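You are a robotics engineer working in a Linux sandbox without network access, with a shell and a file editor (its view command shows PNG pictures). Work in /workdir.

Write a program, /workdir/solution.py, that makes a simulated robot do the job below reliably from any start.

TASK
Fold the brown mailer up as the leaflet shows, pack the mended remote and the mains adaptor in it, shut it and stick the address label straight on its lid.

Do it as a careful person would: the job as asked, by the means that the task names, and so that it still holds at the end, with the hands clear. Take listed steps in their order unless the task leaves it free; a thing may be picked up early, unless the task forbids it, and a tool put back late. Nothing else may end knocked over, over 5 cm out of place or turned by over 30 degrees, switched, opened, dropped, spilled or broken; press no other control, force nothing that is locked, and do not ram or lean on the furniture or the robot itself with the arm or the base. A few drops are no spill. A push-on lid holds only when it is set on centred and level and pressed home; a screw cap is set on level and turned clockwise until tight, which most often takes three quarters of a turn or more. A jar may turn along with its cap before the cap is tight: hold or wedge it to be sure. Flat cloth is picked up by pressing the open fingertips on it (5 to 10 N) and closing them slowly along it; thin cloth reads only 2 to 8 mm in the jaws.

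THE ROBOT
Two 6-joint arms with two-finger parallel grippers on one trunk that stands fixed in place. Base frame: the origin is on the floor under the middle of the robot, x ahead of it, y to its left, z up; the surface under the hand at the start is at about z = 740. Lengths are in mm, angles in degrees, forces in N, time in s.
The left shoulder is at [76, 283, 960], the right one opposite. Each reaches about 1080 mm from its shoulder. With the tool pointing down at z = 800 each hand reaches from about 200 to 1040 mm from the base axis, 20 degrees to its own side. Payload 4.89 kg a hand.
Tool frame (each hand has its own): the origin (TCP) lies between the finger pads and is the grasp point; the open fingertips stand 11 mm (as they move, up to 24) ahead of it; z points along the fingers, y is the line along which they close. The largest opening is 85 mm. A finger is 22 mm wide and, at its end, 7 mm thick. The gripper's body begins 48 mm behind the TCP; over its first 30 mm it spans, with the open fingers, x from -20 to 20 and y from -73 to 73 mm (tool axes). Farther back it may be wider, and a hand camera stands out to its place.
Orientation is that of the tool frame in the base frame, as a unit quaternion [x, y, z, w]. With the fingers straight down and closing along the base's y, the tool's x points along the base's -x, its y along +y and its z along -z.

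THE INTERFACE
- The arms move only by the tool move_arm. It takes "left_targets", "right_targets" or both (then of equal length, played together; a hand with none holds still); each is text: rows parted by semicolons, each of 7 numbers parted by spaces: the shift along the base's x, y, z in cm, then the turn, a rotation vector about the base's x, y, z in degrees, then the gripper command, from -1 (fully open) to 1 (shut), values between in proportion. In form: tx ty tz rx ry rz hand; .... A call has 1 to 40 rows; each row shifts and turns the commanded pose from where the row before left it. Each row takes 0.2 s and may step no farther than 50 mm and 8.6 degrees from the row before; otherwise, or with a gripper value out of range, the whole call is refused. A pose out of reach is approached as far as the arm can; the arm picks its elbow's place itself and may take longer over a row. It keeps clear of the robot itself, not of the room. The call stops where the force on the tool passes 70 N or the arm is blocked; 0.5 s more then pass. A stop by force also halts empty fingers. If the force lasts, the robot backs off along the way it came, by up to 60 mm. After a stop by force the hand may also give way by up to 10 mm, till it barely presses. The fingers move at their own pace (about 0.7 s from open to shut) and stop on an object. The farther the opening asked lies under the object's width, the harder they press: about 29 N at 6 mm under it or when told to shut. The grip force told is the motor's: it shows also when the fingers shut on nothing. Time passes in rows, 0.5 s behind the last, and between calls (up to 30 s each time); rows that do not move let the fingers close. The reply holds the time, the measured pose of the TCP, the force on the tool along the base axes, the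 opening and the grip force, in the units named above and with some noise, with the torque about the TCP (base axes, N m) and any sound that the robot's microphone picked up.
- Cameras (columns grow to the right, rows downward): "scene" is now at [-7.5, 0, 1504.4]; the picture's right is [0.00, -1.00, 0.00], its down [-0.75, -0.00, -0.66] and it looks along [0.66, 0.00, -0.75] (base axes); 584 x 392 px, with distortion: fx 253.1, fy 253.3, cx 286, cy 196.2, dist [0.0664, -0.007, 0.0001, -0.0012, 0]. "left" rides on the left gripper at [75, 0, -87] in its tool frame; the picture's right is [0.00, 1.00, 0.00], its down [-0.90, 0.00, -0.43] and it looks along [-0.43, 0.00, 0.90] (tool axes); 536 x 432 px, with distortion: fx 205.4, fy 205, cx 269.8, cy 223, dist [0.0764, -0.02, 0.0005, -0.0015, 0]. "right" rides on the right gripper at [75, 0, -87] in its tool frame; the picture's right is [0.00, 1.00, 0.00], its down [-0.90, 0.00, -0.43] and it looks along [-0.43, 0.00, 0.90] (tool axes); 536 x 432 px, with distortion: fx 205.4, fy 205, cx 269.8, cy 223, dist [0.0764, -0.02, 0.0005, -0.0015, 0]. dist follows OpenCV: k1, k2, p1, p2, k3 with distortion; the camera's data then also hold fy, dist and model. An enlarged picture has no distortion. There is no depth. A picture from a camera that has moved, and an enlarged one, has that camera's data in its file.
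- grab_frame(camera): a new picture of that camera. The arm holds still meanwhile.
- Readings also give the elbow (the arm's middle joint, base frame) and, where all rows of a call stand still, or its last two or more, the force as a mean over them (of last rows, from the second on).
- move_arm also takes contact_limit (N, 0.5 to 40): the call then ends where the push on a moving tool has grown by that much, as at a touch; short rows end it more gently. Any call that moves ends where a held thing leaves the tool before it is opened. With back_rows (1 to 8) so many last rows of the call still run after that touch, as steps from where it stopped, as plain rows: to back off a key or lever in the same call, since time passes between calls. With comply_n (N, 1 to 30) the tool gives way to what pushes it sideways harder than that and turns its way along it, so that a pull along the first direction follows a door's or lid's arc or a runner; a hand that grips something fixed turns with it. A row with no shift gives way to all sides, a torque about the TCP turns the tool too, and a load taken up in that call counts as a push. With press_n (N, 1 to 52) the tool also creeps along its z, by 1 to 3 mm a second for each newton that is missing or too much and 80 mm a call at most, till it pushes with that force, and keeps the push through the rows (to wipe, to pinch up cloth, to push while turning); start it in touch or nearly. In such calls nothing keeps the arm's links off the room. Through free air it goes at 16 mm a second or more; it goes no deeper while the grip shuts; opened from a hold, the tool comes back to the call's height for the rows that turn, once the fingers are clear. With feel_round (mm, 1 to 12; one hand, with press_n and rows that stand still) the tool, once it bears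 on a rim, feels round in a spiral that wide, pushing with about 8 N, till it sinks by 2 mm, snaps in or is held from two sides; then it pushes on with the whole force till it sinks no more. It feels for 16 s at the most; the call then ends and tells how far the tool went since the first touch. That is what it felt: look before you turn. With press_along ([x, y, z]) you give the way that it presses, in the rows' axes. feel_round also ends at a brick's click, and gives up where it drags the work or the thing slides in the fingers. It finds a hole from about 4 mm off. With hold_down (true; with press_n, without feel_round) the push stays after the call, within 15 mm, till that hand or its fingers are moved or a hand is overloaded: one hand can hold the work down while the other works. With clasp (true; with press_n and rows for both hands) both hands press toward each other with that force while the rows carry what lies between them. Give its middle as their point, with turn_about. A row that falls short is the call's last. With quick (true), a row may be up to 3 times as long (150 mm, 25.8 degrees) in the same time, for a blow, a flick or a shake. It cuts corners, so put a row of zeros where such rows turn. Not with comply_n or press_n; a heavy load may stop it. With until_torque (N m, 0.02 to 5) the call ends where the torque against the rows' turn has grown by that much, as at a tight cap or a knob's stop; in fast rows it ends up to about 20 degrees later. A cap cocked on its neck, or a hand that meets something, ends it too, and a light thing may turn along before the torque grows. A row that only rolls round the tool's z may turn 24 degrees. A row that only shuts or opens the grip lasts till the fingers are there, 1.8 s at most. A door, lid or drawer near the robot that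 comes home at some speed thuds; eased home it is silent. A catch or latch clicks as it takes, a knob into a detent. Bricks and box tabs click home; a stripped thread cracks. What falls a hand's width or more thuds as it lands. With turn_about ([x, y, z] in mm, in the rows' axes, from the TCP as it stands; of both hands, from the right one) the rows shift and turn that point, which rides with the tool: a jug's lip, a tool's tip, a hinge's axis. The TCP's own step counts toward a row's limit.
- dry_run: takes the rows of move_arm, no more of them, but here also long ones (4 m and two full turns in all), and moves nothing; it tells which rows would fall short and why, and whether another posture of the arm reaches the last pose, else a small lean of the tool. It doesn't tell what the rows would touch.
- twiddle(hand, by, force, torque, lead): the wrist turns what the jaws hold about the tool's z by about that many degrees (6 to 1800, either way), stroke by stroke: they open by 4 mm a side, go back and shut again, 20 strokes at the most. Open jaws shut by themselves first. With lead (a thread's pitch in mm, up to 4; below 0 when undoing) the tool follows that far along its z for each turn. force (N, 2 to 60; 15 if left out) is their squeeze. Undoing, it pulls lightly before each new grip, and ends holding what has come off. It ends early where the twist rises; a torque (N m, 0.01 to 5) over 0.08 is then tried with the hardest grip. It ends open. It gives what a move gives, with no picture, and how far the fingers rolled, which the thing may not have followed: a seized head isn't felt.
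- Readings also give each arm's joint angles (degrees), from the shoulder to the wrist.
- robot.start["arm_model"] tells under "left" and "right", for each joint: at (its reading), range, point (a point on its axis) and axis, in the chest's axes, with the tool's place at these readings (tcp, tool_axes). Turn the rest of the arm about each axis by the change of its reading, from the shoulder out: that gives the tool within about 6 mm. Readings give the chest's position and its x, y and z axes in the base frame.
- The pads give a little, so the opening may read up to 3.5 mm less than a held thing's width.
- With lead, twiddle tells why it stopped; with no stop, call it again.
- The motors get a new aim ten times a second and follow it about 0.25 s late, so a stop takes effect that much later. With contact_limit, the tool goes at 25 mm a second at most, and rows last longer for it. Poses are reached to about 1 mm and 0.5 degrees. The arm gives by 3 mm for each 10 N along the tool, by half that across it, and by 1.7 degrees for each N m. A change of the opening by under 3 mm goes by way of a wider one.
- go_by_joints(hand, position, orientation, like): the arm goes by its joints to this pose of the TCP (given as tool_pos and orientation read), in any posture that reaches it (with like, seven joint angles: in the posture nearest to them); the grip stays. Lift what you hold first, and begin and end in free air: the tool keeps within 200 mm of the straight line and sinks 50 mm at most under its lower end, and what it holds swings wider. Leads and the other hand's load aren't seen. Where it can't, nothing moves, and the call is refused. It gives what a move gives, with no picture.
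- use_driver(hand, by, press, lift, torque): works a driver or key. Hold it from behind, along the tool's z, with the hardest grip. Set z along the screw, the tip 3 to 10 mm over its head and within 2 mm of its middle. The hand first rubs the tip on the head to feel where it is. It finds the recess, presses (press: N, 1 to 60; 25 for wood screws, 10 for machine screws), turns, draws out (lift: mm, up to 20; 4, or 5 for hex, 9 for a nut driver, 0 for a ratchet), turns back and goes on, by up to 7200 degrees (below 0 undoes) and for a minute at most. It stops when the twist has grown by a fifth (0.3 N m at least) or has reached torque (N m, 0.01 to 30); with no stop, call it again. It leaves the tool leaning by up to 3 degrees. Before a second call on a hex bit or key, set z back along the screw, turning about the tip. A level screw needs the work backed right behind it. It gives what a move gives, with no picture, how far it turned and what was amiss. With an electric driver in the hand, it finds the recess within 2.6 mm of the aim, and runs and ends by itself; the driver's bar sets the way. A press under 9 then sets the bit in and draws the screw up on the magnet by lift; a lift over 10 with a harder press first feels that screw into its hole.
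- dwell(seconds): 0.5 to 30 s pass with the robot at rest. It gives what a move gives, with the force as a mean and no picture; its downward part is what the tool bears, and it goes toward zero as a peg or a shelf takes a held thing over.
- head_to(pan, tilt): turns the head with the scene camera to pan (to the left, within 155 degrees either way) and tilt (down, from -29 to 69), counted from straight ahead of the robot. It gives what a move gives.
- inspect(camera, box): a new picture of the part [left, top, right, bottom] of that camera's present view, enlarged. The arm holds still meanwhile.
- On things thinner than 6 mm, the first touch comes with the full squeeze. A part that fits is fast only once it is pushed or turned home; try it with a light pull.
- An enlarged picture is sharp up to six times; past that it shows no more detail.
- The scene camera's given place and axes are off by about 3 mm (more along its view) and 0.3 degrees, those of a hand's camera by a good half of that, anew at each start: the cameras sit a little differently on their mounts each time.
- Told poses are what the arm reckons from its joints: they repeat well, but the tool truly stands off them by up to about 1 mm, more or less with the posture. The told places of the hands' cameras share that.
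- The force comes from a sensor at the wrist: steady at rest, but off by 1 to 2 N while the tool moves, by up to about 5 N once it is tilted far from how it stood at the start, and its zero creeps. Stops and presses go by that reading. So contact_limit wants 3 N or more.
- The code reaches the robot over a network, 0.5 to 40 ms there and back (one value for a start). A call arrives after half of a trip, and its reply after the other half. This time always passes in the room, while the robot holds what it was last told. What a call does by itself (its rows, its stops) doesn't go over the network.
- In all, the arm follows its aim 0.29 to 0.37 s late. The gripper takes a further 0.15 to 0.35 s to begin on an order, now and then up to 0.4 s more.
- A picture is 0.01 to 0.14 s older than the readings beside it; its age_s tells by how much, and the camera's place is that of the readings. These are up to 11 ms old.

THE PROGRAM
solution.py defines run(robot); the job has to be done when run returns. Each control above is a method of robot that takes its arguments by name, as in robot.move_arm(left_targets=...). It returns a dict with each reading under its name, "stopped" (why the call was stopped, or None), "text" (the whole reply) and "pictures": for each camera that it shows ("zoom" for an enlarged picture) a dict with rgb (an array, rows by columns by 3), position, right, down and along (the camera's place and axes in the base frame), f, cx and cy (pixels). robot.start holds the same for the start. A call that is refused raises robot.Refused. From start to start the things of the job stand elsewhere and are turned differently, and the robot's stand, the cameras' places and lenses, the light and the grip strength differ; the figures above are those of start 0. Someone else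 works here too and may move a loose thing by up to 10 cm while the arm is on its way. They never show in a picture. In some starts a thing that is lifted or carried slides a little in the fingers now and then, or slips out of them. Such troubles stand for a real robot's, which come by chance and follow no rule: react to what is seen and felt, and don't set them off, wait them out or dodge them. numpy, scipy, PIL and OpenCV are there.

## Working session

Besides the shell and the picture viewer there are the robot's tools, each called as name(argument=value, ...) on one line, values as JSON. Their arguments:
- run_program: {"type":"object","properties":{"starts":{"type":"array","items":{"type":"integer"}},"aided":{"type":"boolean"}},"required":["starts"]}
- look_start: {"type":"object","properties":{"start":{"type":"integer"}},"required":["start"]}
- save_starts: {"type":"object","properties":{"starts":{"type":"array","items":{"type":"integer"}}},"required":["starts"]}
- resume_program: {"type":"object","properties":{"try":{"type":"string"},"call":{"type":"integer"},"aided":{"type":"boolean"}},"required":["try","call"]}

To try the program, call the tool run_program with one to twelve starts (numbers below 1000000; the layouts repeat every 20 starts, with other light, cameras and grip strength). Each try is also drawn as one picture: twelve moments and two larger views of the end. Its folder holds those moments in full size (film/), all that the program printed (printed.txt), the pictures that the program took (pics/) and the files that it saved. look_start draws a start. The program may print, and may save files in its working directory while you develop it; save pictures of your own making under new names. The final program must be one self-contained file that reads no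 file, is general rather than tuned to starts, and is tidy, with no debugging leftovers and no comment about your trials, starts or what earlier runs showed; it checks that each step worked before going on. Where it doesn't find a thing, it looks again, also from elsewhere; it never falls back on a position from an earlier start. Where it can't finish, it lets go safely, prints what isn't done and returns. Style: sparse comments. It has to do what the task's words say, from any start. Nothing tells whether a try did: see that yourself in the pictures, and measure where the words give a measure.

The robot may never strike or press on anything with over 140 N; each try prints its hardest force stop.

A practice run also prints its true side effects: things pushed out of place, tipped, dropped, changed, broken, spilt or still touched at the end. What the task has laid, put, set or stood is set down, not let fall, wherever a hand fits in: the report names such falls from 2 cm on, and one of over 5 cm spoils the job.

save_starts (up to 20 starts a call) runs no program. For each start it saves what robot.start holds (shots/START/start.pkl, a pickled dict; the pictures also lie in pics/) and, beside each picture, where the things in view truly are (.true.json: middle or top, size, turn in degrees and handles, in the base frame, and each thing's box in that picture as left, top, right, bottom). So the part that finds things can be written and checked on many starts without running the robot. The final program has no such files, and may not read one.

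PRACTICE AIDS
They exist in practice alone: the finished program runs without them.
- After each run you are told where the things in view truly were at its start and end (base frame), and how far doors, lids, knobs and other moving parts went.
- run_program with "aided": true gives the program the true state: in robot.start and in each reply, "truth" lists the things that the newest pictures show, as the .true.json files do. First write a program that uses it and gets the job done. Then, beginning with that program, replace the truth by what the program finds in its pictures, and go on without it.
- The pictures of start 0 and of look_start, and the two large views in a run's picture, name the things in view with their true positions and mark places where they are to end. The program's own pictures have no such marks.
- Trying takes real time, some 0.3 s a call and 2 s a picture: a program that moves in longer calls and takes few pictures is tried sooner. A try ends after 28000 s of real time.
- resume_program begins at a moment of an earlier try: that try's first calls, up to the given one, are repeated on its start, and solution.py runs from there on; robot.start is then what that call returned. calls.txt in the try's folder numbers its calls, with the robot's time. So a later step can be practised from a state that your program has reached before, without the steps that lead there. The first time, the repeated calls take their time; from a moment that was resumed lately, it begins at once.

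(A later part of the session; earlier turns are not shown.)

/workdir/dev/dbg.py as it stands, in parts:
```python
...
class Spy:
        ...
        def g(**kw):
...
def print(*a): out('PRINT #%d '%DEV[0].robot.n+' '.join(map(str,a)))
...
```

```bash
cd /workdir/dev; cat job.py
```

```text
PACKING = {'remote': (27, 17, 3), 'adaptor': (-19, -4, 9)}
LID_TOP, LABEL_PLACE = 66.5, (20, 2)


class Job(Worker):
    def begin(self, work, ready, pin, newtons, brace=(0, 0)):
        """One hand pins the mailer down while the other waits over its first pose."""
        keep = HAND[-SIDE[work]]
        self.travel({work: self.box.carry(ready), keep: self.box.carry(pin)})
        self.fix()
        self.arms.settle(work, self.over(self.box.carry(ready), 90 + ready.p[2] / 2))
        self.hold(keep, self.box.carry(pin), newtons, brace)
        self.fix([work])

    def watch(self, hand, off, height):
        """A pose from which a hand sees the box from its own side."""
        return self.lookout(hand, Frame(*self.box.o, self.site.table.yaw).moved(SIDE[hand] * off, 0), height)

    def confirm(self, angles):
        """Looks whether the creases stay bent."""
        self.angles.update(angles)
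        self.overview()

    def lift_edge(self, hand, R, hinge, outward, length, thrust):
        """Breaks a crease by pushing on the panel's edge and raising it by friction."""
        arms, box = self.arms, self.box
        hinge, outward = vec(*hinge, 1.5), vec(*outward, 0)
        inward = -box.R @ outward
        corner = dict(x=-11.0 * np.sign(R[:, 0] @ outward), y=-4.3 * np.sign(round(R[2, 1], 2)))

        def at(radius, angle, off=0.0):
            p = hinge + outward * (radius * cos(angle) + off * sin(angle)) + UP * (radius * sin(angle) - off * cos(angle))
            return box.pose(p, R, 0.0, **corner)

        arms.settle(hand, at(length + 8, 0, -6), 10)
        if arms.touch(hand, at(length + 8, 0, 7)):
            hinge[2] += arms.pose(hand).p[2] - at(length, 0, 1.5).p[2]
        radius, sink = length - thrust * GIVE * 0.6, 2.5
        arms.move({hand: at(length + 7, 0, 0.5)})
        zero = arms.force(hand)
        for _ in range(6):
            arms.move({hand: at(radius, 0, sink)}, 3)
            force = (zero - arms.force(hand)) @ inward
            high = arms.pose(hand).p[2] - at(length, 0, 1.5).p[2]
            if high > 0.7:
                sink += high
                arms.move({hand: [at(radius + force / 3 + 1, 0, sink - high)] * 2})
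            elif force > thrust - 2:
                break
            radius -= max(0.0, thrust - force) * GIVE * 1.1
        self.follow()
        shift = (arms.pose(hand).p - at(length, 0).p) @ box.R @ outward
        if abs(shift) > 9:
            raise Slip('the finger did not meet the edge')
        radius = length + (arms.aim[hand].p - arms.pose(hand).p) @ box.R @ outward
        box.o -= inward * shift
        arms.move({hand: [at(radius, a, sink) for a in range(3, 43, 3)]})
        if (zero - arms.force(hand)) @ inward < thrust / 4:
            raise Slip('the finger lost the edge')
        arms.move({hand: [at(length + 2, 42), at(length + 6, 20, 3), at(length + 6, 0, -3)]}, 10)
        self.follow()

    def beneath(self, R, hinge, outward, length, angle):
        """The pose in which the side of the finger bears a raised panel's edge."""
        hinge, outward = vec(*hinge, 1.5), vec(*outward, 0)
        slope = R[:, 2] @ outward / R[2, 2]
        edge = hinge + (outward * cos(angle) + UP * sin(angle)) * length + outward * 1.5 * sin(angle)
        depth = min(edge[2] - 5 - 22 * abs(slope), np.interp(angle, (20, 70), (20, 12)))
        return self.box.pose(edge - (UP + outward * slope) * depth, R, 0.0, x=-11.0 * np.sign(R[:, 0] @ outward))

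    def fold_over(self, hand, R, hinge, outward, length, to):
        """Pushes a raised panel over and keeps it there till the crease has set."""
        arms, box = self.arms, self.box
        root, out = vec(*hinge, 1.5), vec(*outward, 0)

        def under(angle):
            return self.beneath(R, hinge, outward, length, angle)

        def upon(angle):
            normal = out * sin(angle) - UP * cos(angle)
            stand = 1.5 + 11 * abs(normal @ R[:, 0]) + 4.3 * abs(normal @ R[:, 1])
            return box.pose(root + (out * cos(angle) + UP * sin(angle)) * (length - 19) + normal * stand, R)

        arms.move({hand: under(15).shifted(box.R @ out * 8)}, 15)
        sweep = [under(a) for a in range(15, 76, 6)] + [upon(a) for a in np.linspace(90, to, 8)]
        arms.move({hand: sweep}, 10)
        arms.wait(6)
        arms.move({hand: sweep[:9:-1] + [under(0.6 * to - 15)]}, 15)
        self.follow()

    def crease_wing(self, side):
        hand, R = HAND[side], attitude(-2 * side, 0, CAMERA[side])
        wing = (89.3 * side, 192), (side, 0), 55.7
        pin = HERE.pose((-25 * side, 192, 3), attitude(-20 * side, 0, CAMERA[-side]), x=11)
        self.begin(hand, HERE.pose((164 * side, 192, 0), R), pin, 26, (4 * side, 0))
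        self.lift_edge(hand, R, *wing, 11)
        self.fold_over(hand, attitude(8 * side, 0, CAMERA[side]), *wing, 160)
        self.confirm({('wing', side): 92})

    def crease_flap(self):
        R, flap = attitude(-22, -2, 90), ((0, 238.5), (0, 1), 58)
        self.begin('left', HERE.pose((0, 315, 0), R), stance(0, 145, 3, 22, 0, 90), 34, (0, 8))
        self.lift_edge('left', R, *flap, 16)
        self.fold_over('left', R, *flap, 93)
        self.confirm({'flap': 53})

    def raise_back(self):
        """Leads the back wall by the lid's wing. Both creases are softened first, so that the lid can be bent back out of the way."""
        arms = self.arms

        def on_wing(wall, lid, gap=0.0, frame=None):
            pads = vec(89.3, 59 + 65 * cos(wall), 1.5 + 65 * sin(wall)) + turn(x=lid) @ vec(0, 55, 26)
            return (frame or self.box).pose(pads, attitude(0, 22 - lid, 90), gap, z=tip_reach(0) - tip_reach(gap) - 18)

        self.begin('right', on_wing(0, 0, 40, HERE), HERE.pose((-25, -25, 3), attitude(-15, -25, 90), x=11), 34)
        arms.settle('right', on_wing(0, 0, 40), 10)
        self.pinch('right', 'wing')
        for seconds, *turns in ((3, (0, 0), (0, 82)), (3, (0, 82), (0, 5), (80, 80)),
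                                (7, (80, 80), (50, 45), (36, 20), (34, 5), (40, 0), (60, 0), (90, 15), (120, 30), (140, 40), (158, 48)),
                                (0.5, (158, 48), (90, 25))):
            legs = [np.linspace(a, b, 2 + int(math.dist(a, b) / 6))[1:] for a, b in zip(turns, turns[1:])]
            arms.move({'right': [on_wing(*x) for x in np.vstack(legs)]}, 10)
            arms.wait(seconds)
        self.let_go('right', 40, 60)
        self.follow()
        self.confirm({'back': 80, 'lid': -60, ('ear', -1, 1): -18, ('ear', 1, 1): -18})

    def raise_front(self):
        R = attitude(-15, 2, 90)
        self.begin('left', HERE.pose((22, -143, 0), R), HERE.pose((48, 20, 3), attitude(22, 0, 180), x=11), 38, (0, -9))
        self.lift_edge('left', R, (22, -59), (0, -1), 65, 15)
        self.fold_over('left', attitude(-20, -12, 90), (-35, -59), (0, -1), 65, 149)
        self.confirm({'front': 85, ('ear', -1, -1): -10, ('ear', 1, -1): -10})

    def fold_ear(self, side, end):
        arms, hand = self.arms, HAND[side]
        up, inner = vec(0, end * cos(85), sin(85)), vec(0, -end * sin(85), cos(85))

        def on_ear(angle, gap=0.0, height=34.0):
            along = vec(side * cos(angle), 0, 0) + inner * sin(angle)
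            p = vec(97.4 * side, 59 * end, 1.5) + along * 45 + up * (height + tip_reach(0) - tip_reach(gap))
            return self.box.pose(p, attitude(0, 5 * end, 90 + side * end * (90 - angle)), gap)

        self.travel({hand: on_ear(-8, 55)}, 85 if end < 0 else 110)
        arms.settle(hand, on_ear(-8, 55), 10)
        self.pinch(hand, 'ear')
        arms.move({hand: [on_ear(a) for a in np.linspace(-8, 150, 28)]}, 12)
        arms.wait(6)
        arms.move({hand: [on_ear(a) for a in np.linspace(150, 88, 9)]})
        if arms.gap(hand) < 1.5:
            raise Slip('the ear slipped out of the fingers')
        arms.grip(hand, 24)
        arms.move({hand: on_ear(88, 24, 85)})
        self.follow()
        self.angles['ear', side, end] = 88

    def raise_side(self, side):
        """Breaks the side wall's three creases and curls it up against the ears."""
        arms, hand = self.arms, HAND[side]
        R, panel = attitude(-2 * side, 0, CAMERA[side]), ((169 * side, 0), (side, 0), 66)

        def behind(u, w):
            return self.box.pose((u * side, 0, w), attitude(20 * side, 0, CAMERA[side]), x=-11)

        self.travel({hand: self.box.pose((254 * side, 0, 0), R)}, 85)
        self.lift_edge(hand, R, *panel, 9)
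        sweep = [self.beneath(attitude(4 * side, 0, CAMERA[side]), *panel, a) for a in range(12, 55, 6)]
        arms.move({hand: sweep[0].shifted(self.box.R @ vec(8 * side, 0, 0))}, 15)
        arc = [behind(*p) for p in ((195, 52), (186, 64), (176, 82), (150, 97), (115, 106), (82, 105), (66, 92), (62, 78))]
        arms.move({hand: sweep + arc}, 10)
        self.angles.update({('wall', side): 40, ('top', side): 12, ('inner', side): 30})
        arms.move({hand: [behind(75, 105), behind(120, 110), behind(205, 90)]}, 20)
        self.follow()

    def lock_side(self, side):
        """Gathers the wall between the fingers, then presses and rolls the palm on it till its tabs click."""
        arms, box, hand = self.arms, self.box, HAND[side]

        def astride(u, w, gap, out, ahead=0.0):
            return box.pose((u * side, ahead * 0.57, w), attitude(out * side, -ahead, 90), gap, y=-side * gap / 2)

        def rolled(angle, depth):
            Q = turn(*box.R @ vec(0, -angle * side, 0))
            return Pose(top + Q @ (start.p - top) - box.R @ vec(min(angle, 6) / 3 * side, 0, depth), Q @ start.R, start.gap)

        arms.move({hand: astride(200, 58, 52, 45)})
        gather = ((140, 58, 52, 45), (113, 52, 52, 42), (103.5, 56, 50, 20), (103, 56, 46, 0), (103, 46, 42, 0), (103, 40, 34, 0, 15),
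                  (103, 36, 27, 0, 30), (103, 32, 21, 0, 42), (103, 27, 17, 0, 42))
        arms.move({hand: [astride(*p) for p in gather]}, 8)
        zero, start, top = arms.force(hand), arms.aim[hand], box.at((96 * side, 0, 69))
        depth, arms.clicks = 5.0, 0
        for angle, newtons in [(0, 20), (3, 32), (6, 40), (6, 40)] + [(a, 40) for a in range(8, 25, 2)]:
            arms.move({hand: [rolled(angle, depth)] * 4})
            depth += min(8.0, (newtons - (arms.force(hand) - zero)[2]) * GIVE)
            if arms.clicks >= 2:
                break
        arms.move({hand: [rolled(angle - 2, depth)] * 6 + [rolled(4, depth)]})
        arms.wait(6)
        arms.move({hand: [astride(103, 30, 17, 0, 42), astride(107, 45, 22, 0, 42), astride(107, 85, 22, 0, 30)]}, 12)
        self.follow()
        if not arms.clicks:
            raise Slip('the tabs did not click')

    def fold_side(self, side):
        pin = HERE.pose((-40 * side, 0, 3), attitude(-22 * side, 0, CAMERA[-side]), x=11)
        self.begin(HAND[side], stance(170 * side, -60, 100, 0, 0, CAMERA[side]), pin, 26)
        for end in (-1, 1):
            if self.angles['ear', side, end] < 45:
                self.fold_ear(side, end)
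        if ('wall', side) not in self.angles:
            self.raise_side(side)
        self.lock_side(side)
        self.confirm({(part, side): 90 for part in ('wall', 'top', 'inner')} | {'front': 87, 'back': 85, 'lid': -60})

    def pack(self, name):
        v, lean, floor = PACKING[name]

        def inside(grip):
            return self.box.carry(grip.pose(attitude(0, -lean, CAMERA[SIDE[grip.hand]]), (0, v, floor + grip.width / 2 * sin(lean))))

        def merit(grip):
            return min(self.grasps(grip, [self.site.items[name]])[0][0], self.site.room(grip.hand, inside(grip))[1], 15)

        grip = max(self.grips(name), key=merit)
        if not self.load:
            self.pick(grip)
        other = HAND[-SIDE[grip.hand]]
        self.travel({grip.hand: inside(grip).opened(0), other: self.watch(other, 260, 300)})
        self.check_load()
        self.fix()
        self.set_down(inside(grip), 9)
        del self.site.items[name]
        self.overview()

    def raise_lid(self):
        arms = self.arms

        def on_wing(lid, gap=0.0, frame=None):
            return (frame or self.box).pose(vec(89.3, 64.7, 66.3) + turn(x=lid) @ vec(0, 68, 24), attitude(0, 45 - lid, 90), gap)

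        self.begin('right', on_wing(25, 40, HERE), stance(-107, -10, 67, -15, 0, 0), 12)
        if self.angles['lid'] < -30:
            arms.settle('right', on_wing(25, 40), 10)
            self.pinch('right', 'wing')
            arms.move({'right': [on_wing(a) for a in np.linspace(25, 102, 16)] + [on_wing(102)] * 3 + [on_wing(90)]}, 10)
            self.angles['lid'] = -2
            self.let_go('right', 30, 60)

    def shut_lid(self):
        """With the lid and its tuck flap between the fingers, guides the flap in behind the front wall."""
        arms = self.arms

        def astride(angle, radius, gap, ahead):
            p = vec(25, 64.7, 66.3) + turn(x=angle) @ vec(0, radius, -1.5)
            return self.box.pose(p, attitude(0, -ahead, 180), gap, y=-gap / 2)

        self.raise_lid()
        stops = vec((68, 98, 85, -15), (100, 98, 85, -15), (125, 98, 85, -5), (145, 98, 85, 0), (145, 98, 50, 0), (145, 85, 49, 0), (145, 72, 48, 0),
                    (152, 72, 48, 7), (160, 72, 48, 15), (162, 72, 48, -5), (170, 72, 48, -15), (180, 72, 48, -15), (184, 72, 48, -15), (187, 72, 48, -15))
        self.travel({'right': astride(*stops[0])})
        arms.settle('right', astride(*stops[0]), 10)
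        for a, b in zip(stops, stops[1:]):
            arms.move({'right': [astride(*x) for x in np.linspace(a, b, 6)]}, 10)
        arms.wait(7)
        arms.move({'right': arms.aim['right'].shifted(UP * 60)}, 10)
        self.confirm({'back': 90, 'front': 88, 'lid': 90, 'flap': 90})

    def on_label(self, label, height, corner, twist, radius, angle, tilt=None, gap=0.0, finger=0):
        """A pose on the label's loose front strip, which hinges 15 mm before its middle."""
        R = attitude(0, (angle if tilt is None else tilt) - 90, twist)
        p = corner, -15.3 - radius * cos(angle), height + radius * sin(angle)
        return label.pose(p, R, gap, y=finger * np.sign(R[2, 1]) * gap / 2)

    def peel_label(self):
        """Lifts a corner of the label and draws it off. Returns which corner is held, and how."""
        arms, site = self.arms, self.site
        self.travel(self.alone('right', self.lookout('right', site.label.moved(0, -20), 190)), 190)
        fit = Fit(self.look(['right']), site.label, [LABEL], [0], BRIGHT, (7, 4, 3))
        if not fit.share() > 0.7:
            site.label = find_label(self.look_over(site.label.o, 260, 330), site.table) or site.label
            raise Slip('the label is not where it was')
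        label = site.label = fit.frame

        def room(corner, twist, top):
            poses = [self.on_label(label, 75.2, corner, twist, *p) for p in ((60, 35), (20, 35), (20, top), (110, top))]
            poses += [self.on_label(self.box.moved(*LABEL_PLACE), LID_TOP + up, corner, twist, 20, 35) for up in (0, 110)]
            return min(site.room('right', stack(poses), False)[1].min(), 20) + top / 10 + corner / 8

        corner, twist, top = max(itertools.product((-36, 36), (0, 180), (90, 82, 75)), key=lambda way: room(*way))
        at = lambda *args: self.on_label(label, 75.2, corner, twist, *args)
        self.travel({'right': at(45, -12, 35, 22, -1)}, 130)
        for pose in (at(45, -12, 35, 22, -1), at(21, -18, 35, 22, -1), at(20, 35, 35, 22)):
            arms.settle('right', pose, 5)
        arms.grip('right', 0)
        arms.move({'right': [at(20, a) for a in np.linspace(35, top, 12)]}, 4)
        start, zero = arms.aim['right'], arms.force('right')
        for up, roll in ((2, 0), (4, 3), (7, 4), (12, 4), (100, 0)):
            Q = turn(*label.R @ vec(0, -roll * np.sign(corner), 0))
            arms.move({'right': Pose(start.p + UP * up, Q @ start.R, 0)}, 3)
            if up == 12 and (zero - arms.force('right'))[2] > 8:
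                arms.move({'right': start}, 3)
                raise Slip('the label would not come off')
        return corner, twist

    def stick_label(self):
        arms = self.arms
        corner, twist = self.peel_label()

        def arc(angle):
            return self.box.moved(*LABEL_PLACE).pose((corner, 46 - 78.5 * cos(angle), LID_TOP + 78.5 * sin(angle)), attitude(0, -55, twist))

        self.travel({'right': arc(52), 'left': self.watch('left', 230, 260)}, 190)
        self.fix(['left'])
        at = lambda *args: self.on_label(self.box.moved(*LABEL_PLACE), LID_TOP, corner, twist, *args)
        arms.move({'right': arc(52)}, 15)
        arms.move({'right': [arc(a) for a in (44, 35, 25, 15)] + [at(20, 35)]}, 3)
        arms.move({'right': [at(20, 35, 35, 10, -1)] * 4})
        self.let_go('right', 10, 45)
        self.look(['left'])

    def press_label(self):
        arms, label = self.arms, self.box.moved(*LABEL_PLACE)
        R = attitude(0, 0, 90)
        self.travel(self.alone('right', label.pose((0, 0, LID_TOP), R)), 120)
        for v, u in itertools.product((31, 0, -31), (-31, 0, 31)):
            above = label.pose((u, v, LID_TOP + (8 if v >= 0 else 25)), R)
            arms.move({'right': [self.over(arms.aim['right'], above.p[2] - 24 - TABLE_Z), above]}, 15)
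            arms.touch('right', label.pose((u, v, LID_TOP - 8), R), 7)
            arms.wait(0.5)
        self.overview()

    def steps(self):
        return [(0, 'crease the right wing', self.crease_wing, 1), (0, 'crease the left wing', self.crease_wing, -1),
                (1, 'crease the tuck flap', self.crease_flap), (2, 'raise the back wall', self.raise_back),
                (3, 'raise the front wall', self.raise_front), (4, 'lock the right side', self.fold_side, 1),
                (5, 'lock the left side', self.fold_side, -1), (6, 'pack the remote', self.pack, 'remote'),
                (6, 'pack the adaptor', self.pack, 'adaptor'), (6, 'shut the lid', self.shut_lid),
                (6, 'stick the label on', self.stick_label), (6, 'press the label down', self.press_label)]

    def attempt(self, stage, what, step, *args):
        for _ in range(4):
            try:
                if not self.load or stage < 6:
                    self.make_room(stage)
                return step(*args)
            except Slip as slip:
                print('Trying again to %s: %s.' % (what, slip))
                self.withdraw()
                self.overview()
        raise Trouble('it did not work in four tries')


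def run(robot):
    job = Job(robot)
    steps = job.steps()
    try:
        job.survey()
        while steps:
            job.attempt(*steps[0])
            steps.pop(0)
    except (Trouble, Slip, robot.Refused) as trouble:
        print('Stopped: %s. Not done: %s.' % (trouble, ', '.join(step[1] for step in steps)))
        job.withdraw()
```

```bash
cd /workdir/dev; cat dbg.py res.py mk.sh x.py fake.py; ls ../runs | tail -20
```

```text
import pickle,sys,time,traceback
np.set_printoptions(precision=1,suppress=True,linewidth=200)
SHORT={'right':'R','left':'L','front':'f','back':'b','ear':'E','wall':'W','inner':'i','outer':'o','top':'t','lid':'Lid','wing':'w','tuck':'T','flap':''}
TRUTH={};ANG={};SEEN={};FULL={'remote':'mended remote','adaptor':'mains adaptor','label':'address label','box':'brown mailer'};REC=[];DEV=[None]
def out(s,f='log.txt'):
    s=re.sub(r' +',' ',s).replace('[ ','[').replace(' ]',']');open(f,'a').write(s+'\n')
    if f=='log.txt': out('** '+s,'detail.txt')
def where(k=3):
    f=sys._getframe();names=[]
    while f and f.f_code.co_name!='run': names.append(f.f_code.co_name);f=f.f_back
    return '/'.join([n for n in names[::-1] if n not in('attempt','g','where','move','_play','confirm','begin','look','look_over','wait','fit_mailer','<listcomp>','fit_item','__init__','note')][-k:])
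def thing(n):
    t=TRUTH.get(FULL[n]);return t and Frame(*t['centre'][:2],740.,t['yaw'])
def err(f,n,per=360):
    t=thing(n);return '%s%+.1f'%(f.local(t.o)[:2],wrap(t.yaw-f.yaw,per)) if t and f else '-'
class Spy:
    def __init__(s,r):
        s.r=r;s.start=r.start;s.Refused=r.Refused;s.n=0;s.see(r.start);s.t=0
    def see(s,r):
        for t in r.get('truth') or []:
            was=TRUTH.get(t['name'])
            if was and t['name'] in FULL.values() and np.linalg.norm(vec(*was['centre'])-t['centre'])>9 and 'drag' not in where(9) and not(DEV[0] and DEV[0].load) and not(t['name'].startswith('addr') and 'label' in where(9)):
                out('  JUMP #%d %s %s %s->%s yaw %s->%s'%(s.n,where(),t['name'],was['centre'],t['centre'],was['yaw'],t['yaw']))
            TRUTH[t['name']]=t
            if 'now' in t and t['name'].startswith('brown'): ANG[''.join(SHORT[w] for w in t['name'].split()[2:])]=t['now']
    def __getattr__(s,k):
        f=getattr(s.r,k)
        def g(**kw):
            r=f(**kw);s.n+=1;s.see(r);job=DEV[0]
            if 'time_s' not in r: return r
            s.t=r['time_s'];o='#%d t%.0f %s'%(s.n,s.t,where())
            b=job.box or HERE
            for h in HANDS:
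                if h+'_targets' in kw or job.holder and job.holder[0]==h:
                    R=Rotation.from_quat(r[h+'_orientation']).as_matrix();gap=min(85,r[h+'_finger_gap'])
                    o+=' %s%s F%s g%.1f'%(h[0],b.local(r[h+'_tool_pos']+R[:,2]*tip_reach(gap)),np.round(vec(*r[h+'_wrist_force'])@b.R).astype(int),gap)
            if thing('box'): o+=' box'+err(b,'box')
            for q,v in sorted(ANG.items()):
                if abs(v-SEEN.get(q,0))>1.4: o+=' %s=%.0f'%(q,v);SEEN[q]=v
            if job.load and FULL[job.load.name] in TRUTH:
                h=job.load.hand;R=Rotation.from_quat(r[h+'_orientation']).as_matrix();t=TRUTH[FULL[job.load.name]]
                o+=' load%s tilt%s'%((vec(*t['centre'])-r[h+'_tool_pos'])@R,t['tilt'])
            if 'label' in where(9) and FULL['label'] in TRUTH:
                t=TRUTH[FULL['label']];o+=' lab%s%+.0f/%s z%s'%(b.local(t['centre']),wrap(t['yaw']-b.yaw),t['tilt'],t['foot_top_z'])
            if r.get('stopped'): o+=' STOP '+r['stopped'][11:70]
            out(o+' '+r.get('heard',''),'detail.txt')
            if r.get('stopped') and 'left the tool' not in r['stopped'] and 'touch' not in where(): out('  !STOP #%d %s %s'%(s.n,where(),r['stopped'][:110]))
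            if 'thud' in r.get('heard',''): out('  !HEARD #%d %s %s'%(s.n,where(),r['heard']))
            for q in r:
                if 'short' in q or 'reach' in q: out('  !#%d %s %s: %s'%(s.n,where(),q[:50],str(r[q])[:100]))
            return r
        return g
SUBST=True;T0=time.time()
class Dev(Job):
    def look(s,hands=HANDS):
        views=super().look(hands);n=s.robot.n
        REC.append(dict(where=where(9),pics=[(n-len(hands)+1+k,h) for k,h in enumerate(hands)],shapes=s.arms.shapes(),mounts=dict(s.mounts),angles=dict(s.angles),
            box=s.box and (*s.box.o,s.box.yaw),table=(*s.site.table.o,s.site.table.yaw),truth=dict(TRUTH),ang=dict(ANG),
            tools={h:(s.arms.pose(h).p,s.arms.pose(h).R,s.arms.gap(h)) for h in HANDS},load=s.load and vars(s.load)))
        pickle.dump(REC,open('rec.pkl','wb'));return views
    def fit_mailer(s,views,guess,**k):
        fit=super().fit_mailer(views,guess,**k);o='%s #%d t%.0f %s>%s %.2f/%d'%(where(2),s.robot.n,s.robot.t,err(guess,'box'),err(fit.frame,'box'),fit.share(),len(fit.found));t=thing('box')
        if SUBST and t and s.box and guess.offset(t,100)<14 and (fit.frame.offset(t,100)>5 or fit.share()<.76):
            o+=' SUBST?'
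        out(o,'log.txt' if 'SUBST' in o or not fit.share()>.8 or not t or fit.frame.offset(t,100)>4 or not s.box else 'detail.txt');return fit
    def survey(s):
        super().survey();site=s.site
        out('survey %s mounts %s %s'%(' '.join(n[0]+err(f,n,360 if n=='label' else 180) for n,f in [*site.items.items(),('label',site.label)]),s.mounts['left'],s.mounts['right']))
    def attempt(s,stage,what,*a):
        super().attempt(stage,what,*a)
        now={k:round(v) for k,v in ANG.items()};ch=' '.join('%s=%d'%(k,v) for k,v in now.items() if abs(v-s.last.get(k,0))>4);s.last=now
        out('== %s #%d t%.0f %s'%(what,s.robot.n,s.robot.t,ch));out('wall %.0f'%(time.time()-T0),'detail.txt');out('grip %s %s'%(s.arms.reply['left_grip_force'],s.arms.reply['right_grip_force']),'detail.txt')
        if stage==6 and thing('box'): out('   '+' '.join('%s%s%+.0f/%s'%(n[0],thing('box').local(TRUTH[FULL[n]]['centre']),wrap(thing(n).yaw-thing('box').yaw),TRUTH[FULL[n]]['tilt']) for n in('remote','adaptor','label') if thing(n)))
    last={}
    def drag(s,places):
        was=s.box;super().drag(places);out('drag #%d by %s%+.0f left %s%+.1f'%(s.robot.n,was.local(places[-1].o)[:2],wrap(places[-1].yaw-was.yaw),places[-1].local(s.box.o)[:2],wrap(s.box.yaw-places[-1].yaw)))
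    def park(s,name,zone):
        super().park(name,zone);out('parked #%d %s %s'%(s.robot.n,name,err(s.site.items[name],name,180)))
_fit_item=fit_item
def fit_item(views,guess,name):
    fit=_fit_item(views,guess,name);out('  %s %s %s %.2f/%d'%(where(1),name,err(fit.frame,name,180),fit.share(),len(fit.found)),'log.txt' if not fit.share()>.7 else 'detail.txt');return fit
def print(*a): out('PRINT #%d '%DEV[0].robot.n+' '.join(map(str,a)))
_run=run;_Job=Job
def Job(robot):
    DEV[0]=Dev(Spy(robot));return DEV[0]
def run(robot):
    try: _run(robot)
    except Exception: out(traceback.format_exc()[-900:])

import json,glob
from PIL import Image
def pic(d,n,h):
    f='%s/pics/%03d_%s'%(d,n+1,h);p=json.load(open(f+'.json'));p['rgb']=np.array(Image.open(f+'.png').convert('RGB'));return p
def restore(robot,chain,holder=None):
    """chain: [(run folder, last call)], oldest first"""
    job=Job(robot);recs=[]
    for d,call in chain:
        d='/workdir/runs/'+d;recs+=[(d,r) for r in pickle.load(open(d+'/rec.pkl','rb')) if r['pics'][-1][0]<=call]
    job.robot.n=call;r=recs[-1][1]
    job.site=site=Site(Frame(*r['table']));job.mounts=r['mounts'];job.angles=dict(r['angles'])
    TRUTH.update(recs[1][1]['truth']);site.label=thing('label');site.items={n:thing(n) for n in ITEMS}
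    site.map([View(pic(d,n,h),q['shapes'],h,job.mounts[h]) for d,q in recs[:2] for n,h in q['pics']])
    TRUTH.update(r['truth']);ANG.update(r['ang']);job.box=thing('box');job.robot.see(robot.start)
    site.items={n:thing(n) for n in ITEMS if np.linalg.norm(thing(n).o-job.box.o)>70}
    for h in HANDS:
        if job.arms.gap(h)<5: job.arms.aim[h].gap=0
    if holder: job.holder=holder,job.arms.tip(holder)
    return job
def go_on(job,first):
    for step in job.steps()[first:]: job.attempt(*step)
def run(robot):
    try: test(robot)
    except Exception: out(traceback.format_exc()[-900:])
#!/bin/bash
# usage: mk.sh [extra files]   (dbg for the logging wrapper)
cd /workdir/dev; cat core.py see.py find.py plan.py work.py job.py $(for f in "$@"; do echo $f.py; done) > ../solution.py; python3 -c "import ast;ast.parse(open('../solution.py').read())"; wc -l ../solution.py

def test(robot):
    job=Job(robot);arms=job.arms;job.survey();site=job.site;self=job
    self.travel(self.alone('right', self.lookout('right', site.label.moved(0, -20), 190)), 190)
    label=Fit(self.look(['right']), site.label, [LABEL], [0], BRIGHT, (7, 4, 3)).frame
    x=round(thing('label').o[0]);V={665:'A',752:'B'}.get(x,'C' if x<400 else 'D');out(V)
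    corner,twist,top={'A':(33,180,90),'B':(-43,0,90)}.get(V,(-33,0,90))
    at = lambda *args: self.on_label(label, 75.2, corner, twist, *args)
    self.travel({'right': at(45, -12, 35, 22, -1)}, 130)
    for pose in (at(45, -12, 35, 22, -1), at(21, -18, 35, 22, -1), at(20, 35, 35, 22)):
        arms.settle('right', pose, 5)
    arms.grip('right', 0)
    arms.move({'right': [at(20, a) for a in np.linspace(35, top, 12)]}, 4)
    def show(x):
        t=TRUTH[FULL['label']];out('%s tip%s F%s T%s g%.1f lab%s z%s fz%s'%(x,label.local(arms.tip('right')),arms.force('right')@label.R,vec(*arms.reply['right_ft_torque'])@label.R*10,arms.gap('right'),label.local(t['centre']),t['foot_top_z'],TRUTH['label feeder']['centre'][2]))
        return t['foot_top_z'][1]>851
    show(0)
    seq={'C':[(2,0,0),(3,3,0),(4,6,0),(4,10,0),(4,15,0),(4,-10,0)],'D':[(2,0,0),(3,0,4),(3,0,8),(3,0,14),(3,0,-8),(3,0,-14)]}.get(V,[(1,0,0),(2,0,0),(3,0,0),(4,0,0)])
    for up,roll,yaw in seq+[(u,0,0) for u in(5,6,7,8,10,12,15)]:
        p=at(20, top).shifted(UP * up);Q=turn(*label.R@vec(0,roll,yaw));c=p.p+p.R[:,2]*14
        arms.move({'right': Pose(c+Q@(p.p-c),Q@p.R,0)}, 2)
        if show((up,roll,yaw)): break
from data import *
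import re,time,traceback
src=''.join(open('/workdir/dev/%s.py'%n).read() for n in('core','see','find','plan','work','job'))
src=re.sub(r"raise Slip\(.*","pass",src).replace('GIVE = 0.25','GIVE = 0.0').replace("self.load = None\n            self.seek","return\n            self.seek")
exec(src)
np.set_printoptions(precision=0,suppress=True,linewidth=200)
T=pickle.load(open('/workdir/dev/tables.pkl','rb'))
def fr(t): return Frame(*t['centre'][:2],740,t['yaw'])
class Fake:
    Refused=KeyboardInterrupt
    def __init__(s,n):
        st=start(n);s.P={h:Pose(st[h+'_tool_pos'],Rotation.from_quat(st[h+'_orientation']).as_matrix(),85) for h in HANDS};s.rec=[];s.stage='';s.start=s.rep();s.t=0
    def rep(s):
        r={'stopped':None,'text':''}
        for h,p in s.P.items():
            r.update({h+'_tool_pos':p.p.copy(),h+'_orientation':Rotation.from_matrix(p.R).as_quat(),h+'_finger_gap':p.gap,h+'_wrist_force':[0,0,0],h+'_ft_torque':[0,0,0]})
        return r
    def move_arm(s,**k):
        rows={h:[list(map(float,r.split())) for r in k[h+'_targets'].split(';')] for h in HANDS if h+'_targets' in k}
        assert len({len(r) for r in rows.values()})==1
        f=sys._getframe();names=[]
        while f: names.append(f.f_code.co_name);f=f.f_back
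        tag='/'.join([n for n in names[::-1] if n not in('<module>','attempt','go','move','_play','move_arm','confirm','look_over','begin')][-3:])
        for i in range(len(next(iter(rows.values())))):
            for h in rows:
                r=rows[h][i];p=s.P[h];assert np.linalg.norm(r[:3])<=5 and np.linalg.norm(r[3:6])<=8.6,(r,tag)
                s.P[h]=Pose(p.p+np.array(r[:3])*10,turn(*r[3:6])@p.R,(1-r[6])*42.5)
            s.t+=max(.2,np.linalg.norm(r[:3])*.4*('contact_limit' in k));s.rec.append((tag,dict(s.P)))
        s.t+=.5
        return s.rep()
    def dwell(s,seconds): s.t+=seconds;return s.rep()
class OK:
    def __init__(s,views,frame,*a,**k): s.frame=frame
    def share(s): return 1.
Fit=OK
def go(n):
    f=Fake(n);job=Job(f);job.look=lambda hands=0:[]
    tr=truth(n);site=job.site=Site(Frame(*T[n]));table=site.table
    job.rise(HANDS,320);job.look_over(table.at((410,215,0)),420,380);job.look_over(table.at((390,215,0)),260,380,(0,180))
    site.label=fr(tr['address label']);site.items={'remote':fr(tr['mended remote']),'adaptor':fr(tr['mains adaptor'])};job.box=fr(tr['brown mailer'])
    p=f'/workdir/runs/048_start{n}/survey.pkl'
    if glob.glob(p):
        D=pickle.load(open(p,'rb'));site.map([View(D[c],D['shapes'],c) for c in HANDS])
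    else:
        m=site.chart.fill([site.table.at(rectangle(420,200)+(765,460,0))]);site.tall=site.clutter=site.chart.distance(m)
    ev=[]
    for name in ('drag','park'):
        def w(*a,g=getattr(job,name),name=name): ev.append(name[0]+str(k));return g(*a)
        setattr(job,name,w)
    try:
        for k,step in enumerate(job.steps()): job.attempt(*step)
    except Trouble as e: print(n,'TROUBLE',step[1],e,f.rec[-1][0])
    S={h:stack([P[h] for _,P in f.rec]) for h in HANDS};bad={}
    for h in HANDS: S[h].gap=30
    (a,l),(b,r)=(site.room(h,S[h],False) for h in HANDS);sp=np.minimum(spacing(a[:,15:],b),spacing(a,b[:,15:]))
    for k,(tag,_) in enumerate(f.rec):
        for key,v in (('L',l[k]),('R',r[k]),('S',sp[k])):
            if v<3: bad[tag+':'+key]=min(bad.get(tag+':'+key,99),int(v))
    print(n,'t%d'%f.t,' '.join(ev),bad,flush=True)
    return job,f
if __name__=='__main__':
    for n in map(int,sys.argv[1:]): go(n)
049_start3
049_start7
050_start7
051_start7
052_start7
053_start7
054_start0
054_start7
055_start0
055_start1
055_start3
055_start7
056_start1
056_start12
056_start15
056_start18
056_start2
056_start3
056_start6
056_start7
```

```bash
cd /workdir/runs; for s in 3 12 15 18 1 6 2 7; do echo "=== $s"; grep -n "lock_side" 056_start$s/detail.txt | cut -c1-200 | sed 's/fold_side\///' | head -${N:-0}; done; grep -n "lock_side" 056_start3/detail.txt | cut -c1-210 | sed 's/fold_side\///' | head -40
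```

```text
=== 3
=== 12
=== 15
=== 18
=== 1
=== 6
=== 2
=== 7
353:#351 t688 lock_side l[-31.1 0. 6.8] F[-4 -3 25] g0.0 r[182.4 0.9 76.3] F[2 -1 0] g52.1 box[-0.3 0.6]+0.0 
354:#352 t695 lock_side l[-30.9 0.1 6.9] F[-3 -2 26] g0.0 r[92.1 22.4 34.3] F[-5 -5 22] g20.8 box[0.6 1.]+0.0 RWt=94 RiW=69 RoW=89 
355:#353 t696 lock_side l[-30.8 0.2 6.9] F[-3 -2 26] g0.0 r[91.7 23.4 31.3] F[-8 -2 25] g21.9 box[0.6 1.]+0.0 
356:#354 t698 lock_side l[-30.8 0.2 6.9] F[-2 -1 25] g0.0 r[91.3 23.4 30.] F[-5 -1 33] g22.7 box[0.6 1.]+0.0 RWt=91 RiW=72 
357:#355 t700 lock_side l[-30.7 0.1 6.9] F[-2 -1 25] g0.0 r[91.4 23.2 29.5] F[-9 2 45] g24.0 box[0.6 1.]+0.0 RWt=86 RbE=91 RfE=91 RiW=78 
358:#356 t702 lock_side l[-30.6 0.2 6.9] F[-1 -1 25] g0.0 r[91.6 23.2 28.2] F[-8 3 54] g24.3 box[0.6 1.]+0.0 RbE=93 RfE=93 RiW=80 RoW=91 
359:#357 t703 lock_side l[-30.6 0.2 6.9] F[-1 0 25] g0.0 r[91.9 23.1 27.2] F[-7 2 57] g25.7 box[0.6 1.]+0.0 RWt=84 
360:#358 t705 lock_side l[-30.3 0.1 6.9] F[-2 -2 26] g0.0 r[95.7 20.7 20.5] F[-6 -10 70] g24.0 box[0.6 1.]+0.0 RWt=72 RiW=100 
361:#359 t708 lock_side l[-30.1 0.2 6.8] F[-1 -2 27] g0.0 r[97.5 20.9 21.1] F[-6 -8 56] g23.5 box[0.6 1.]+0.0 RiW=103 
362:#360 t709 lock_side l[-30.1 0.2 6.8] F[-2 -3 27] g0.0 r[98.2 20.7 21.2] F[-3 -3 51] g24.3 box[1.6 1.3]+0.0 RWt=70 
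363:#361 t711 lock_side l[-29.9 0.3 6.8] F[1 0 25] g0.0 r[99.9 20.3 20.9] F[-5 7 43] g24.0 box[1.6 1.3]+0.0 RWt=69 RbE=92 RfE=92 RiW=107 
364:#362 t713 lock_side l[-30.6 1. 7.6] F[-1 -1 3] g0.0 r[101.6 20. 19.3] F[1 -2 6] g21.3 box[1.6 1.3]+0.0 RWt=84 RbE=90 RfE=90 RiW=96 STOP row 4 (right hand): the force on the tool passed its limit c
365:** !STOP #362 lock_side stopped in row 4 (right hand): the force on the tool passed its limit at 72 N (the readings are from after the
387:#384 t750 lock_side l[-28.9 0.5 6.9] F[-2 -6 26] g0.0 r[182.7 -1.5 77.3] F[2 -1 -1] g52.1 box[2.6 2.4]+0.1 
388:#385 t758 lock_side l[-29.1 0.8 6.9] F[-1 -2 25] g0.0 r[95.5 22.6 27.6] F[3 0 2] g17.3 box[2.2 3.3]+1.1 RWt=82 
389:#386 t760 lock_side l[-29.1 0.8 6.9] F[-1 -2 25] g0.0 r[95.7 22.8 22.2] F[3 1 1] g17.3 box[2.2 3.3]+1.1 
390:#387 t761 lock_side l[-29.1 0.8 6.9] F[0 -2 25] g0.0 r[97.3 22.2 20.8] F[4 4 14] g17.3 box[2.2 3.3]+1.1 RWt=84 
391:#388 t763 lock_side l[-29.2 0.8 6.9] F[-1 -2 25] g0.0 r[99.1 21.6 19.2] F[8 6 25] g17.6 box[2.2 3.3]+1.1 RWt=90 RiW=90 
392:#389 t764 lock_side l[-29.1 0.8 6.9] F[0 -1 26] g0.0 r[99.3 21.3 18.7] F[5 6 37] g17.6 box[2.2 3.3]+1.1 
393:#390 t766 lock_side l[-29.1 0.7 6.9] F[0 -1 26] g0.0 r[100.4 20.7 18.] F[6 8 41] g17.6 box[2.2 3.3]+1.1 RWt=92 RiW=88 
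394:#391 t767 lock_side l[-29.2 0.7 6.9] F[-1 -2 26] g0.0 r[101.6 20.9 18.2] F[8 4 38] g17.6 box[1.3 2.9]+1.1 
395:#392 t769 lock_side l[-29.2 0.7 6.9] F[-1 -1 26] g0.0 r[102.3 20.8 18.4] F[4 6 40] g18.9 box[1.3 2.9]+1.1 RWt=94 RiW=86 
396:#393 t771 lock_side l[-29.2 0.8 6.9] F[0 -1 25] g0.0 r[102.6 20.7 18.5] F[6 9 39] g20.0 box[1.3 2.9]+0.1 
397:#394 t772 lock_side l[-29.2 0.8 6.9] F[0 -1 25] g0.0 r[102.9 20.7 18.7] F[4 0 50] g20.8 box[1.3 2.9]+0.1 
398:#395 t774 lock_side l[-29.2 0.8 6.9] F[-1 -3 28] g0.0 r[103.1 20.8 19.4] F[1 -4 49] g24.0 box[1.3 2.9]+0.1 
399:#396 t776 lock_side l[-29. 0.4 6.9] F[1 -1 26] g0.0 r[103. 19.9 20.1] F[-7 -6 38] g25.7 box[1.7 2.]+0.1 
400:#397 t778 lock_side l[-28.9 0.4 6.9] F[-1 -4 28] g0.0 r[103.9 20. 20.3] F[-4 -4 38] g28.4 box[1.7 2.]+0.1 
401:#398 t779 lock_side l[-28.8 0.3 6.9] F[1 -3 27] g0.0 r[104.9 19.9 20.5] F[-4 6 21] g30.8 box[2.6 2.4]+0.1 
402:#399 t782 lock_side l[-28.8 0.5 6.9] F[-2 -4 28] g0.0 r[99.6 19.5 18.7] F[3 2 11] g17.6 box[2.6 2.4]+0.1 STOP row 9 (right hand): the held thing left the tool; the comma 
403:#400 t784 lock_side l[-28.8 0.4 6.9] F[1 -2 26] g0.0 r[97.3 19.9 18.1] F[6 2 57] g18.4 box[2.6 2.4]+0.1 
404:#401 t790 lock_side l[-28.8 0.4 6.9] F[0 -1 26] g0.0 box[1.7 2.]+0.1 
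405:#402 t792 lock_side l[-28.9 0.4 6.9] F[1 -3 27] g0.0 r[95.7 17.3 83.] F[2 1 0] g21.9 box[1.7 2.]+0.1 
425:#423 t828 lock_side l[-29.4 0.2 6.7] F[-2 -6 26] g0.0 r[181.5 -0.8 76.7] F[2 -2 0] g52.1 box[2.5 1.8]+0.7 
426:#424 t835 lock_side l[-30.2 0.9 6.9] F[-3 -3 25] g0.0 r[94.8 23.4 27.1] F[4 1 1] g17.3 box[1.7 3.6]+0.7 RWt=88 RiW=91 
427:#425 t837 lock_side l[-30.2 0.9 6.9] F[-3 -4 26] g0.0 r[94.5 23.4 22.5] F[6 1 0] g17.3 box[1.7 3.6]+0.7 
428:#426 t838 lock_side l[-30.2 0.9 6.9] F[-3 -3 25] g0.0 r[96.3 23.5 20.5] F[9 3 13] g17.3 box[1.7 3.6]+0.7 
429:#427 t840 lock_side l[-30.3 0.9 6.9] F[-3 -3 25] g0.0 r[98.4 22.8 19.1] F[13 3 26] g17.6 box[1.7 3.6]+0.7 RWt=93 RiW=86 
430:#428 t841 lock_side l[-30.3 1. 6.9] F[-3 -2 24] g0.0 r[98.4 22.2 18.5] F[11 5 37] g18.1 box[1.7 3.6]+0.7 
431:#429 t843 lock_side l[-30.3 1. 6.9] F[-3 -2 24] g0.0 r[99.6 21.6 17.8] F[11 7 40] g17.6 box[1.7 3.6]+0.7 
432:#430 t844 lock_side l[-30.4 1. 6.9] F[-3 -2 25] g0.0 r[100.6 21.6 18.] F[10 6 41] g18.1 box[1.7 3.6]+0.7 
```

```bash
cd /workdir/runs; f(){ grep "lock_side" 056_start$1/detail.txt | grep -v '^\*\*' | sed -E 's/fold_side\///; s/lock_side//; s/box\[[^]]*\][-+0-9.]*//; s/ t[0-9]+ //' | python3 -c "
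import sys,re
for l in sys.stdin:
    l=l.rstrip()
    parts=re.findall(r'[lr]\[[^\]]*\] F\[[^\]]*\] g[0-9.]+',l)
    keep=[p for p in parts if not p.endswith('g0.0')]
    for p in parts: l=l.replace(p,'')
    print(l.split()[0],' '.join(keep),' '.join(l.split()[1:])[:70])
" | head -$2; }; for s in 12 15 18 1; do echo "=== $s"; f $s 26; done
```

```text
=== 12
#380 r[182.1 0.7 76.4] F[2 -4 2] g52.5 
#381 r[92.4 22.5 33.2] F[-8 -6 18] g20.3 RWt=89 RiW=76 RoW=89
#382 r[91.9 22.9 30.3] F[-9 -4 25] g21.2 
#383 r[91.5 23. 30.] F[-11 -2 26] g21.2 RWt=84 RfE=90 RiW=82 RoW=90
#384 r[92. 22.8 28.7] F[-8 -2 46] g23.5 RWt=82 RbE=93 RfE=93 RiW=84
#385 r[92.6 22.8 26.3] F[-8 -2 45] g22.9 RWt=79 RiW=89
#386 r[94.6 22. 22.6] F[-1 -3 6] g19.1 RWt=71 RbE=91 RfE=92 RiW=102 STOP row 4 (right hand): the force on the
=== 15
#293 r[182.3 -0.4 76.2] F[-1 2 5] g51.7 
#294 r[92.9 22.9 31.4] F[-5 1 12] g20.4 RWt=86 RiW=80 RoW=89
#295 r[92.9 23. 31.4] F[-6 0 22] g20.1 
#296 r[92.6 23. 30.9] F[-9 -1 27] g20.7 RWt=81 RfE=90 RiW=86
#297 r[93.8 22.9 29.9] F[-7 0 34] g21.1 RWt=76 RbE=93 RfE=93 RiW=93 RoW=91
#298 r[96.4 21.9 22.3] F[-2 -1 32] g18.4 RWt=70 RiW=104
#299 r[96.2 21.6 22.5] F[-3 1 4] g18.4 RbE=91 RfE=91 STOP row 4 (right hand): the held thing left the tool; t
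#300 r[96.8 22.1 22.5] F[-2 -3 44] g18.7 
#301 r[97.4 21.8 23.1] F[-1 2 4] g18.0 RbE=90 RfE=90 RiW=107 STOP row 3 (right hand): the held thing left the
#302 r[98.1 22.2 22.8] F[-2 -3 47] g18.4 RbE=91 RfE=91
#303 r[99.2 22.2 23.3] F[0 2 3] g17.7 RbE=90 RfE=90 RiW=110 STOP row 3 (right hand): the held thing left the
#304 r[100.3 21.4 21.8] F[-1 -3 50] g18.7 
#305 r[100.4 21.6 22.1] F[-2 -1 52] g19.0 
#306 r[100.9 21.6 22.4] F[-2 2 46] g20.4 
#307 r[101.2 21.3 20.2] F[0 8 38] g23.1 RWt=88 RiW=92 click, click
#308 r[98.4 21.4 19.5] F[0 2 4] g16.3 RiW=90 STOP row 8 (right hand): the held thing left the tool; the comm
#309 r[97.3 21.6 18.6] F[2 0 58] g17.7 RWt=91 RiW=89
#310  RWt=94 RiW=86
#311 r[96.1 17.5 83.1] F[0 1 0] g22.4 
#361 l[-181.4 0.1 76.3] F[-1 1 0] g52.4 
#362 l[-91.2 20.2 37.] F[2 -8 24] g20.4 LWt=93 LiW=70 LoW=89
#363 l[-91. 20.7 35.2] F[0 -6 32] g20.7 
#364 l[-90.4 20.8 34.7] F[3 -6 36] g21.1 LWt=89 LiW=74
#365 l[-90.2 21.3 34.1] F[0 -5 46] g22.8 LWt=87 LbE=93 LfE=93 LiW=77 LoW=91
#366 l[-90.1 21.4 32.4] F[-2 -4 53] g23.1 
#367 l[-90.4 21.5 31.9] F[-1 -3 58] g24.1 LiW=78
=== 18
#340 r[182.3 0.5 76.2] F[-1 0 0] g52.1 
#341 r[92.2 22. 34.1] F[-5 -10 17] g20.1 RWt=88 RiW=77 RoW=89
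#342 r[92. 22.4 33.3] F[-5 -9 23] g20.5 
#343 r[91.4 22.7 32.4] F[-9 -7 29] g20.8 RWt=84 RiW=81
#344 r[91.4 23. 31.7] F[-9 -7 39] g22.3 RWt=82 RbE=93 RfE=93 RiW=84 RoW=91
#345 r[92.1 23.3 30.1] F[-7 -8 47] g21.7 RWt=79 RiW=88
#346 r[93.7 22.7 22.5] F[-4 -8 41] g19.5 RWt=72 RiW=100
#347 r[94.1 22.4 22.1] F[-4 -7 45] g20.5 
#348 r[94.8 22.2 21.8] F[-1 -6 56] g21.1 RiW=101
#349 r[95.3 22.2 21.9] F[-3 -4 48] g22.0 
#350 r[96.6 22. 21.6] F[-4 -5 51] g22.9 RWt=70 RiW=105
#351 r[98.9 21.8 21.3] F[-4 -6 56] g22.3 RbE=91 RfE=91 RiW=109
#352 r[101. 21.4 20.7] F[-6 -6 56] g24.5 RWt=80 RiW=101 click, click
#353 r[97.1 19.9 18.1] F[1 -5 2] g16.1 RWt=88 RiW=92 STOP row 8 (right hand): the held thing left the tool; t
#354 r[95. 22.3 19.] F[3 -7 62] g17.7 RWt=90 RiW=90
#355  RWt=94 RiW=87
#356 r[95.8 19.2 84.7] F[-1 -1 -1] g22.3 RbE=90 RfE=90
#407 l[-183.1 -0.3 76.3] F[-3 -1 0] g52.1 
#408 l[-92.2 19. 35.6] F[4 -11 22] g21.1 LWt=96 LbE=89 LiW=67 LoW=89 fW=86
#409 l[-92.2 19.2 35.3] F[4 -10 32] g21.1 
#410 l[-92. 19.6 34.7] F[4 -11 35] g22.0 LiW=68
#411 l[-91.3 20.1 33.9] F[9 -9 46] g23.2 LWt=89 LfE=90 LiW=74
#412 l[-91.3 20.9 31.] F[9 -7 49] g23.6 LiW=75
#413 l[-91.5 20.9 30.3] F[10 -5 54] g24.5 LWt=87 LbE=93 LfE=93 LiW=77 LoW=91
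#414 l[-97.4 20. 22.] F[-1 -6 43] g18.9 LWt=69 LbE=92 LfE=92 LiW=106
#415 l[-97.9 20. 21.8] F[-2 -2 57] g19.2 
=== 1
#316 r[181.8 -0.3 76.] F[1 4 0] g52.0 
#317 r[91.5 19.1 36.4] F[0 -7 22] g21.2 RWt=91 RbE=90 RiW=72 RoW=90
#318 r[91.5 19.7 35.7] F[2 -8 31] g21.2 
#319 r[91.4 19.9 35.5] F[-2 -7 32] g21.6 RWt=89 RfE=91 RiW=74
#320 r[91.4 20.1 35.2] F[2 -10 42] g23.2 RbE=93 RfE=93
#321 r[91.5 20.3 34.3] F[4 -9 52] g23.6 RWt=87 RiW=76
#322 r[91.9 20.6 34.] F[3 -8 55] g23.6 RWt=84 RiW=80
#323 r[92.4 20.9 33.7] F[1 -6 58] g24.8 
#324 r[92.6 20.9 33.3] F[1 -5 59] g26.4 RWt=83 RiW=82
#325 r[92.9 21. 32.7] F[-1 -6 58] g27.6 
#326 r[93.3 21.2 32.3] F[-4 -4 58] g28.4 RWt=81 RiW=85
#327 r[100.8 21.6 27.9] F[6 -5 56] g22.4 RWt=73 RbE=90 RfE=90 RiW=107
#328 r[101.1 21.5 27.7] F[5 -5 58] g24.0 RWt=77 RiW=103
#329 r[101.2 21.5 27.2] F[6 -6 60] g24.8 RWt=80 RiW=100 click, click
#330 r[98.1 20.7 19.1] F[4 -1 4] g16.4 RWt=91 RiW=89 STOP row 9 (right hand): the held thing left the tool; t
#331 r[95.2 22.1 19.9] F[13 -3 52] g19.6 
#332  RWt=93 RiW=87
#333 r[95.6 18.5 85.3] F[-1 2 1] g22.0 
#403 l[-182. 1.2 75.5] F[1 0 0] g52.0 
#404 l[-92. 21.8 34.2] F[5 -7 20] g20.4 LWt=90 LiW=74 LoW=89
#405 l[-91.8 22.3 33.3] F[6 -8 30] g20.8 
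#406 l[-91.4 22.4 32.9] F[8 -4 33] g21.2 LWt=86 LfE=90 LiW=79
#407 l[-91.5 22.8 32.4] F[6 -6 46] g22.8 LWt=84 LbE=93 LfE=93 LiW=82 LoW=91
#408 l[-91.7 23. 31.3] F[5 -5 51] g22.8 
#409 l[-91.8 23. 30.7] F[7 -6 55] g24.0 LWt=82 LiW=84
#410 l[-99.3 21.4 19.7] F[-2 -7 39] g18.0 LWt=93 LbE=90 LfE=90 LiW=88 click, click
```

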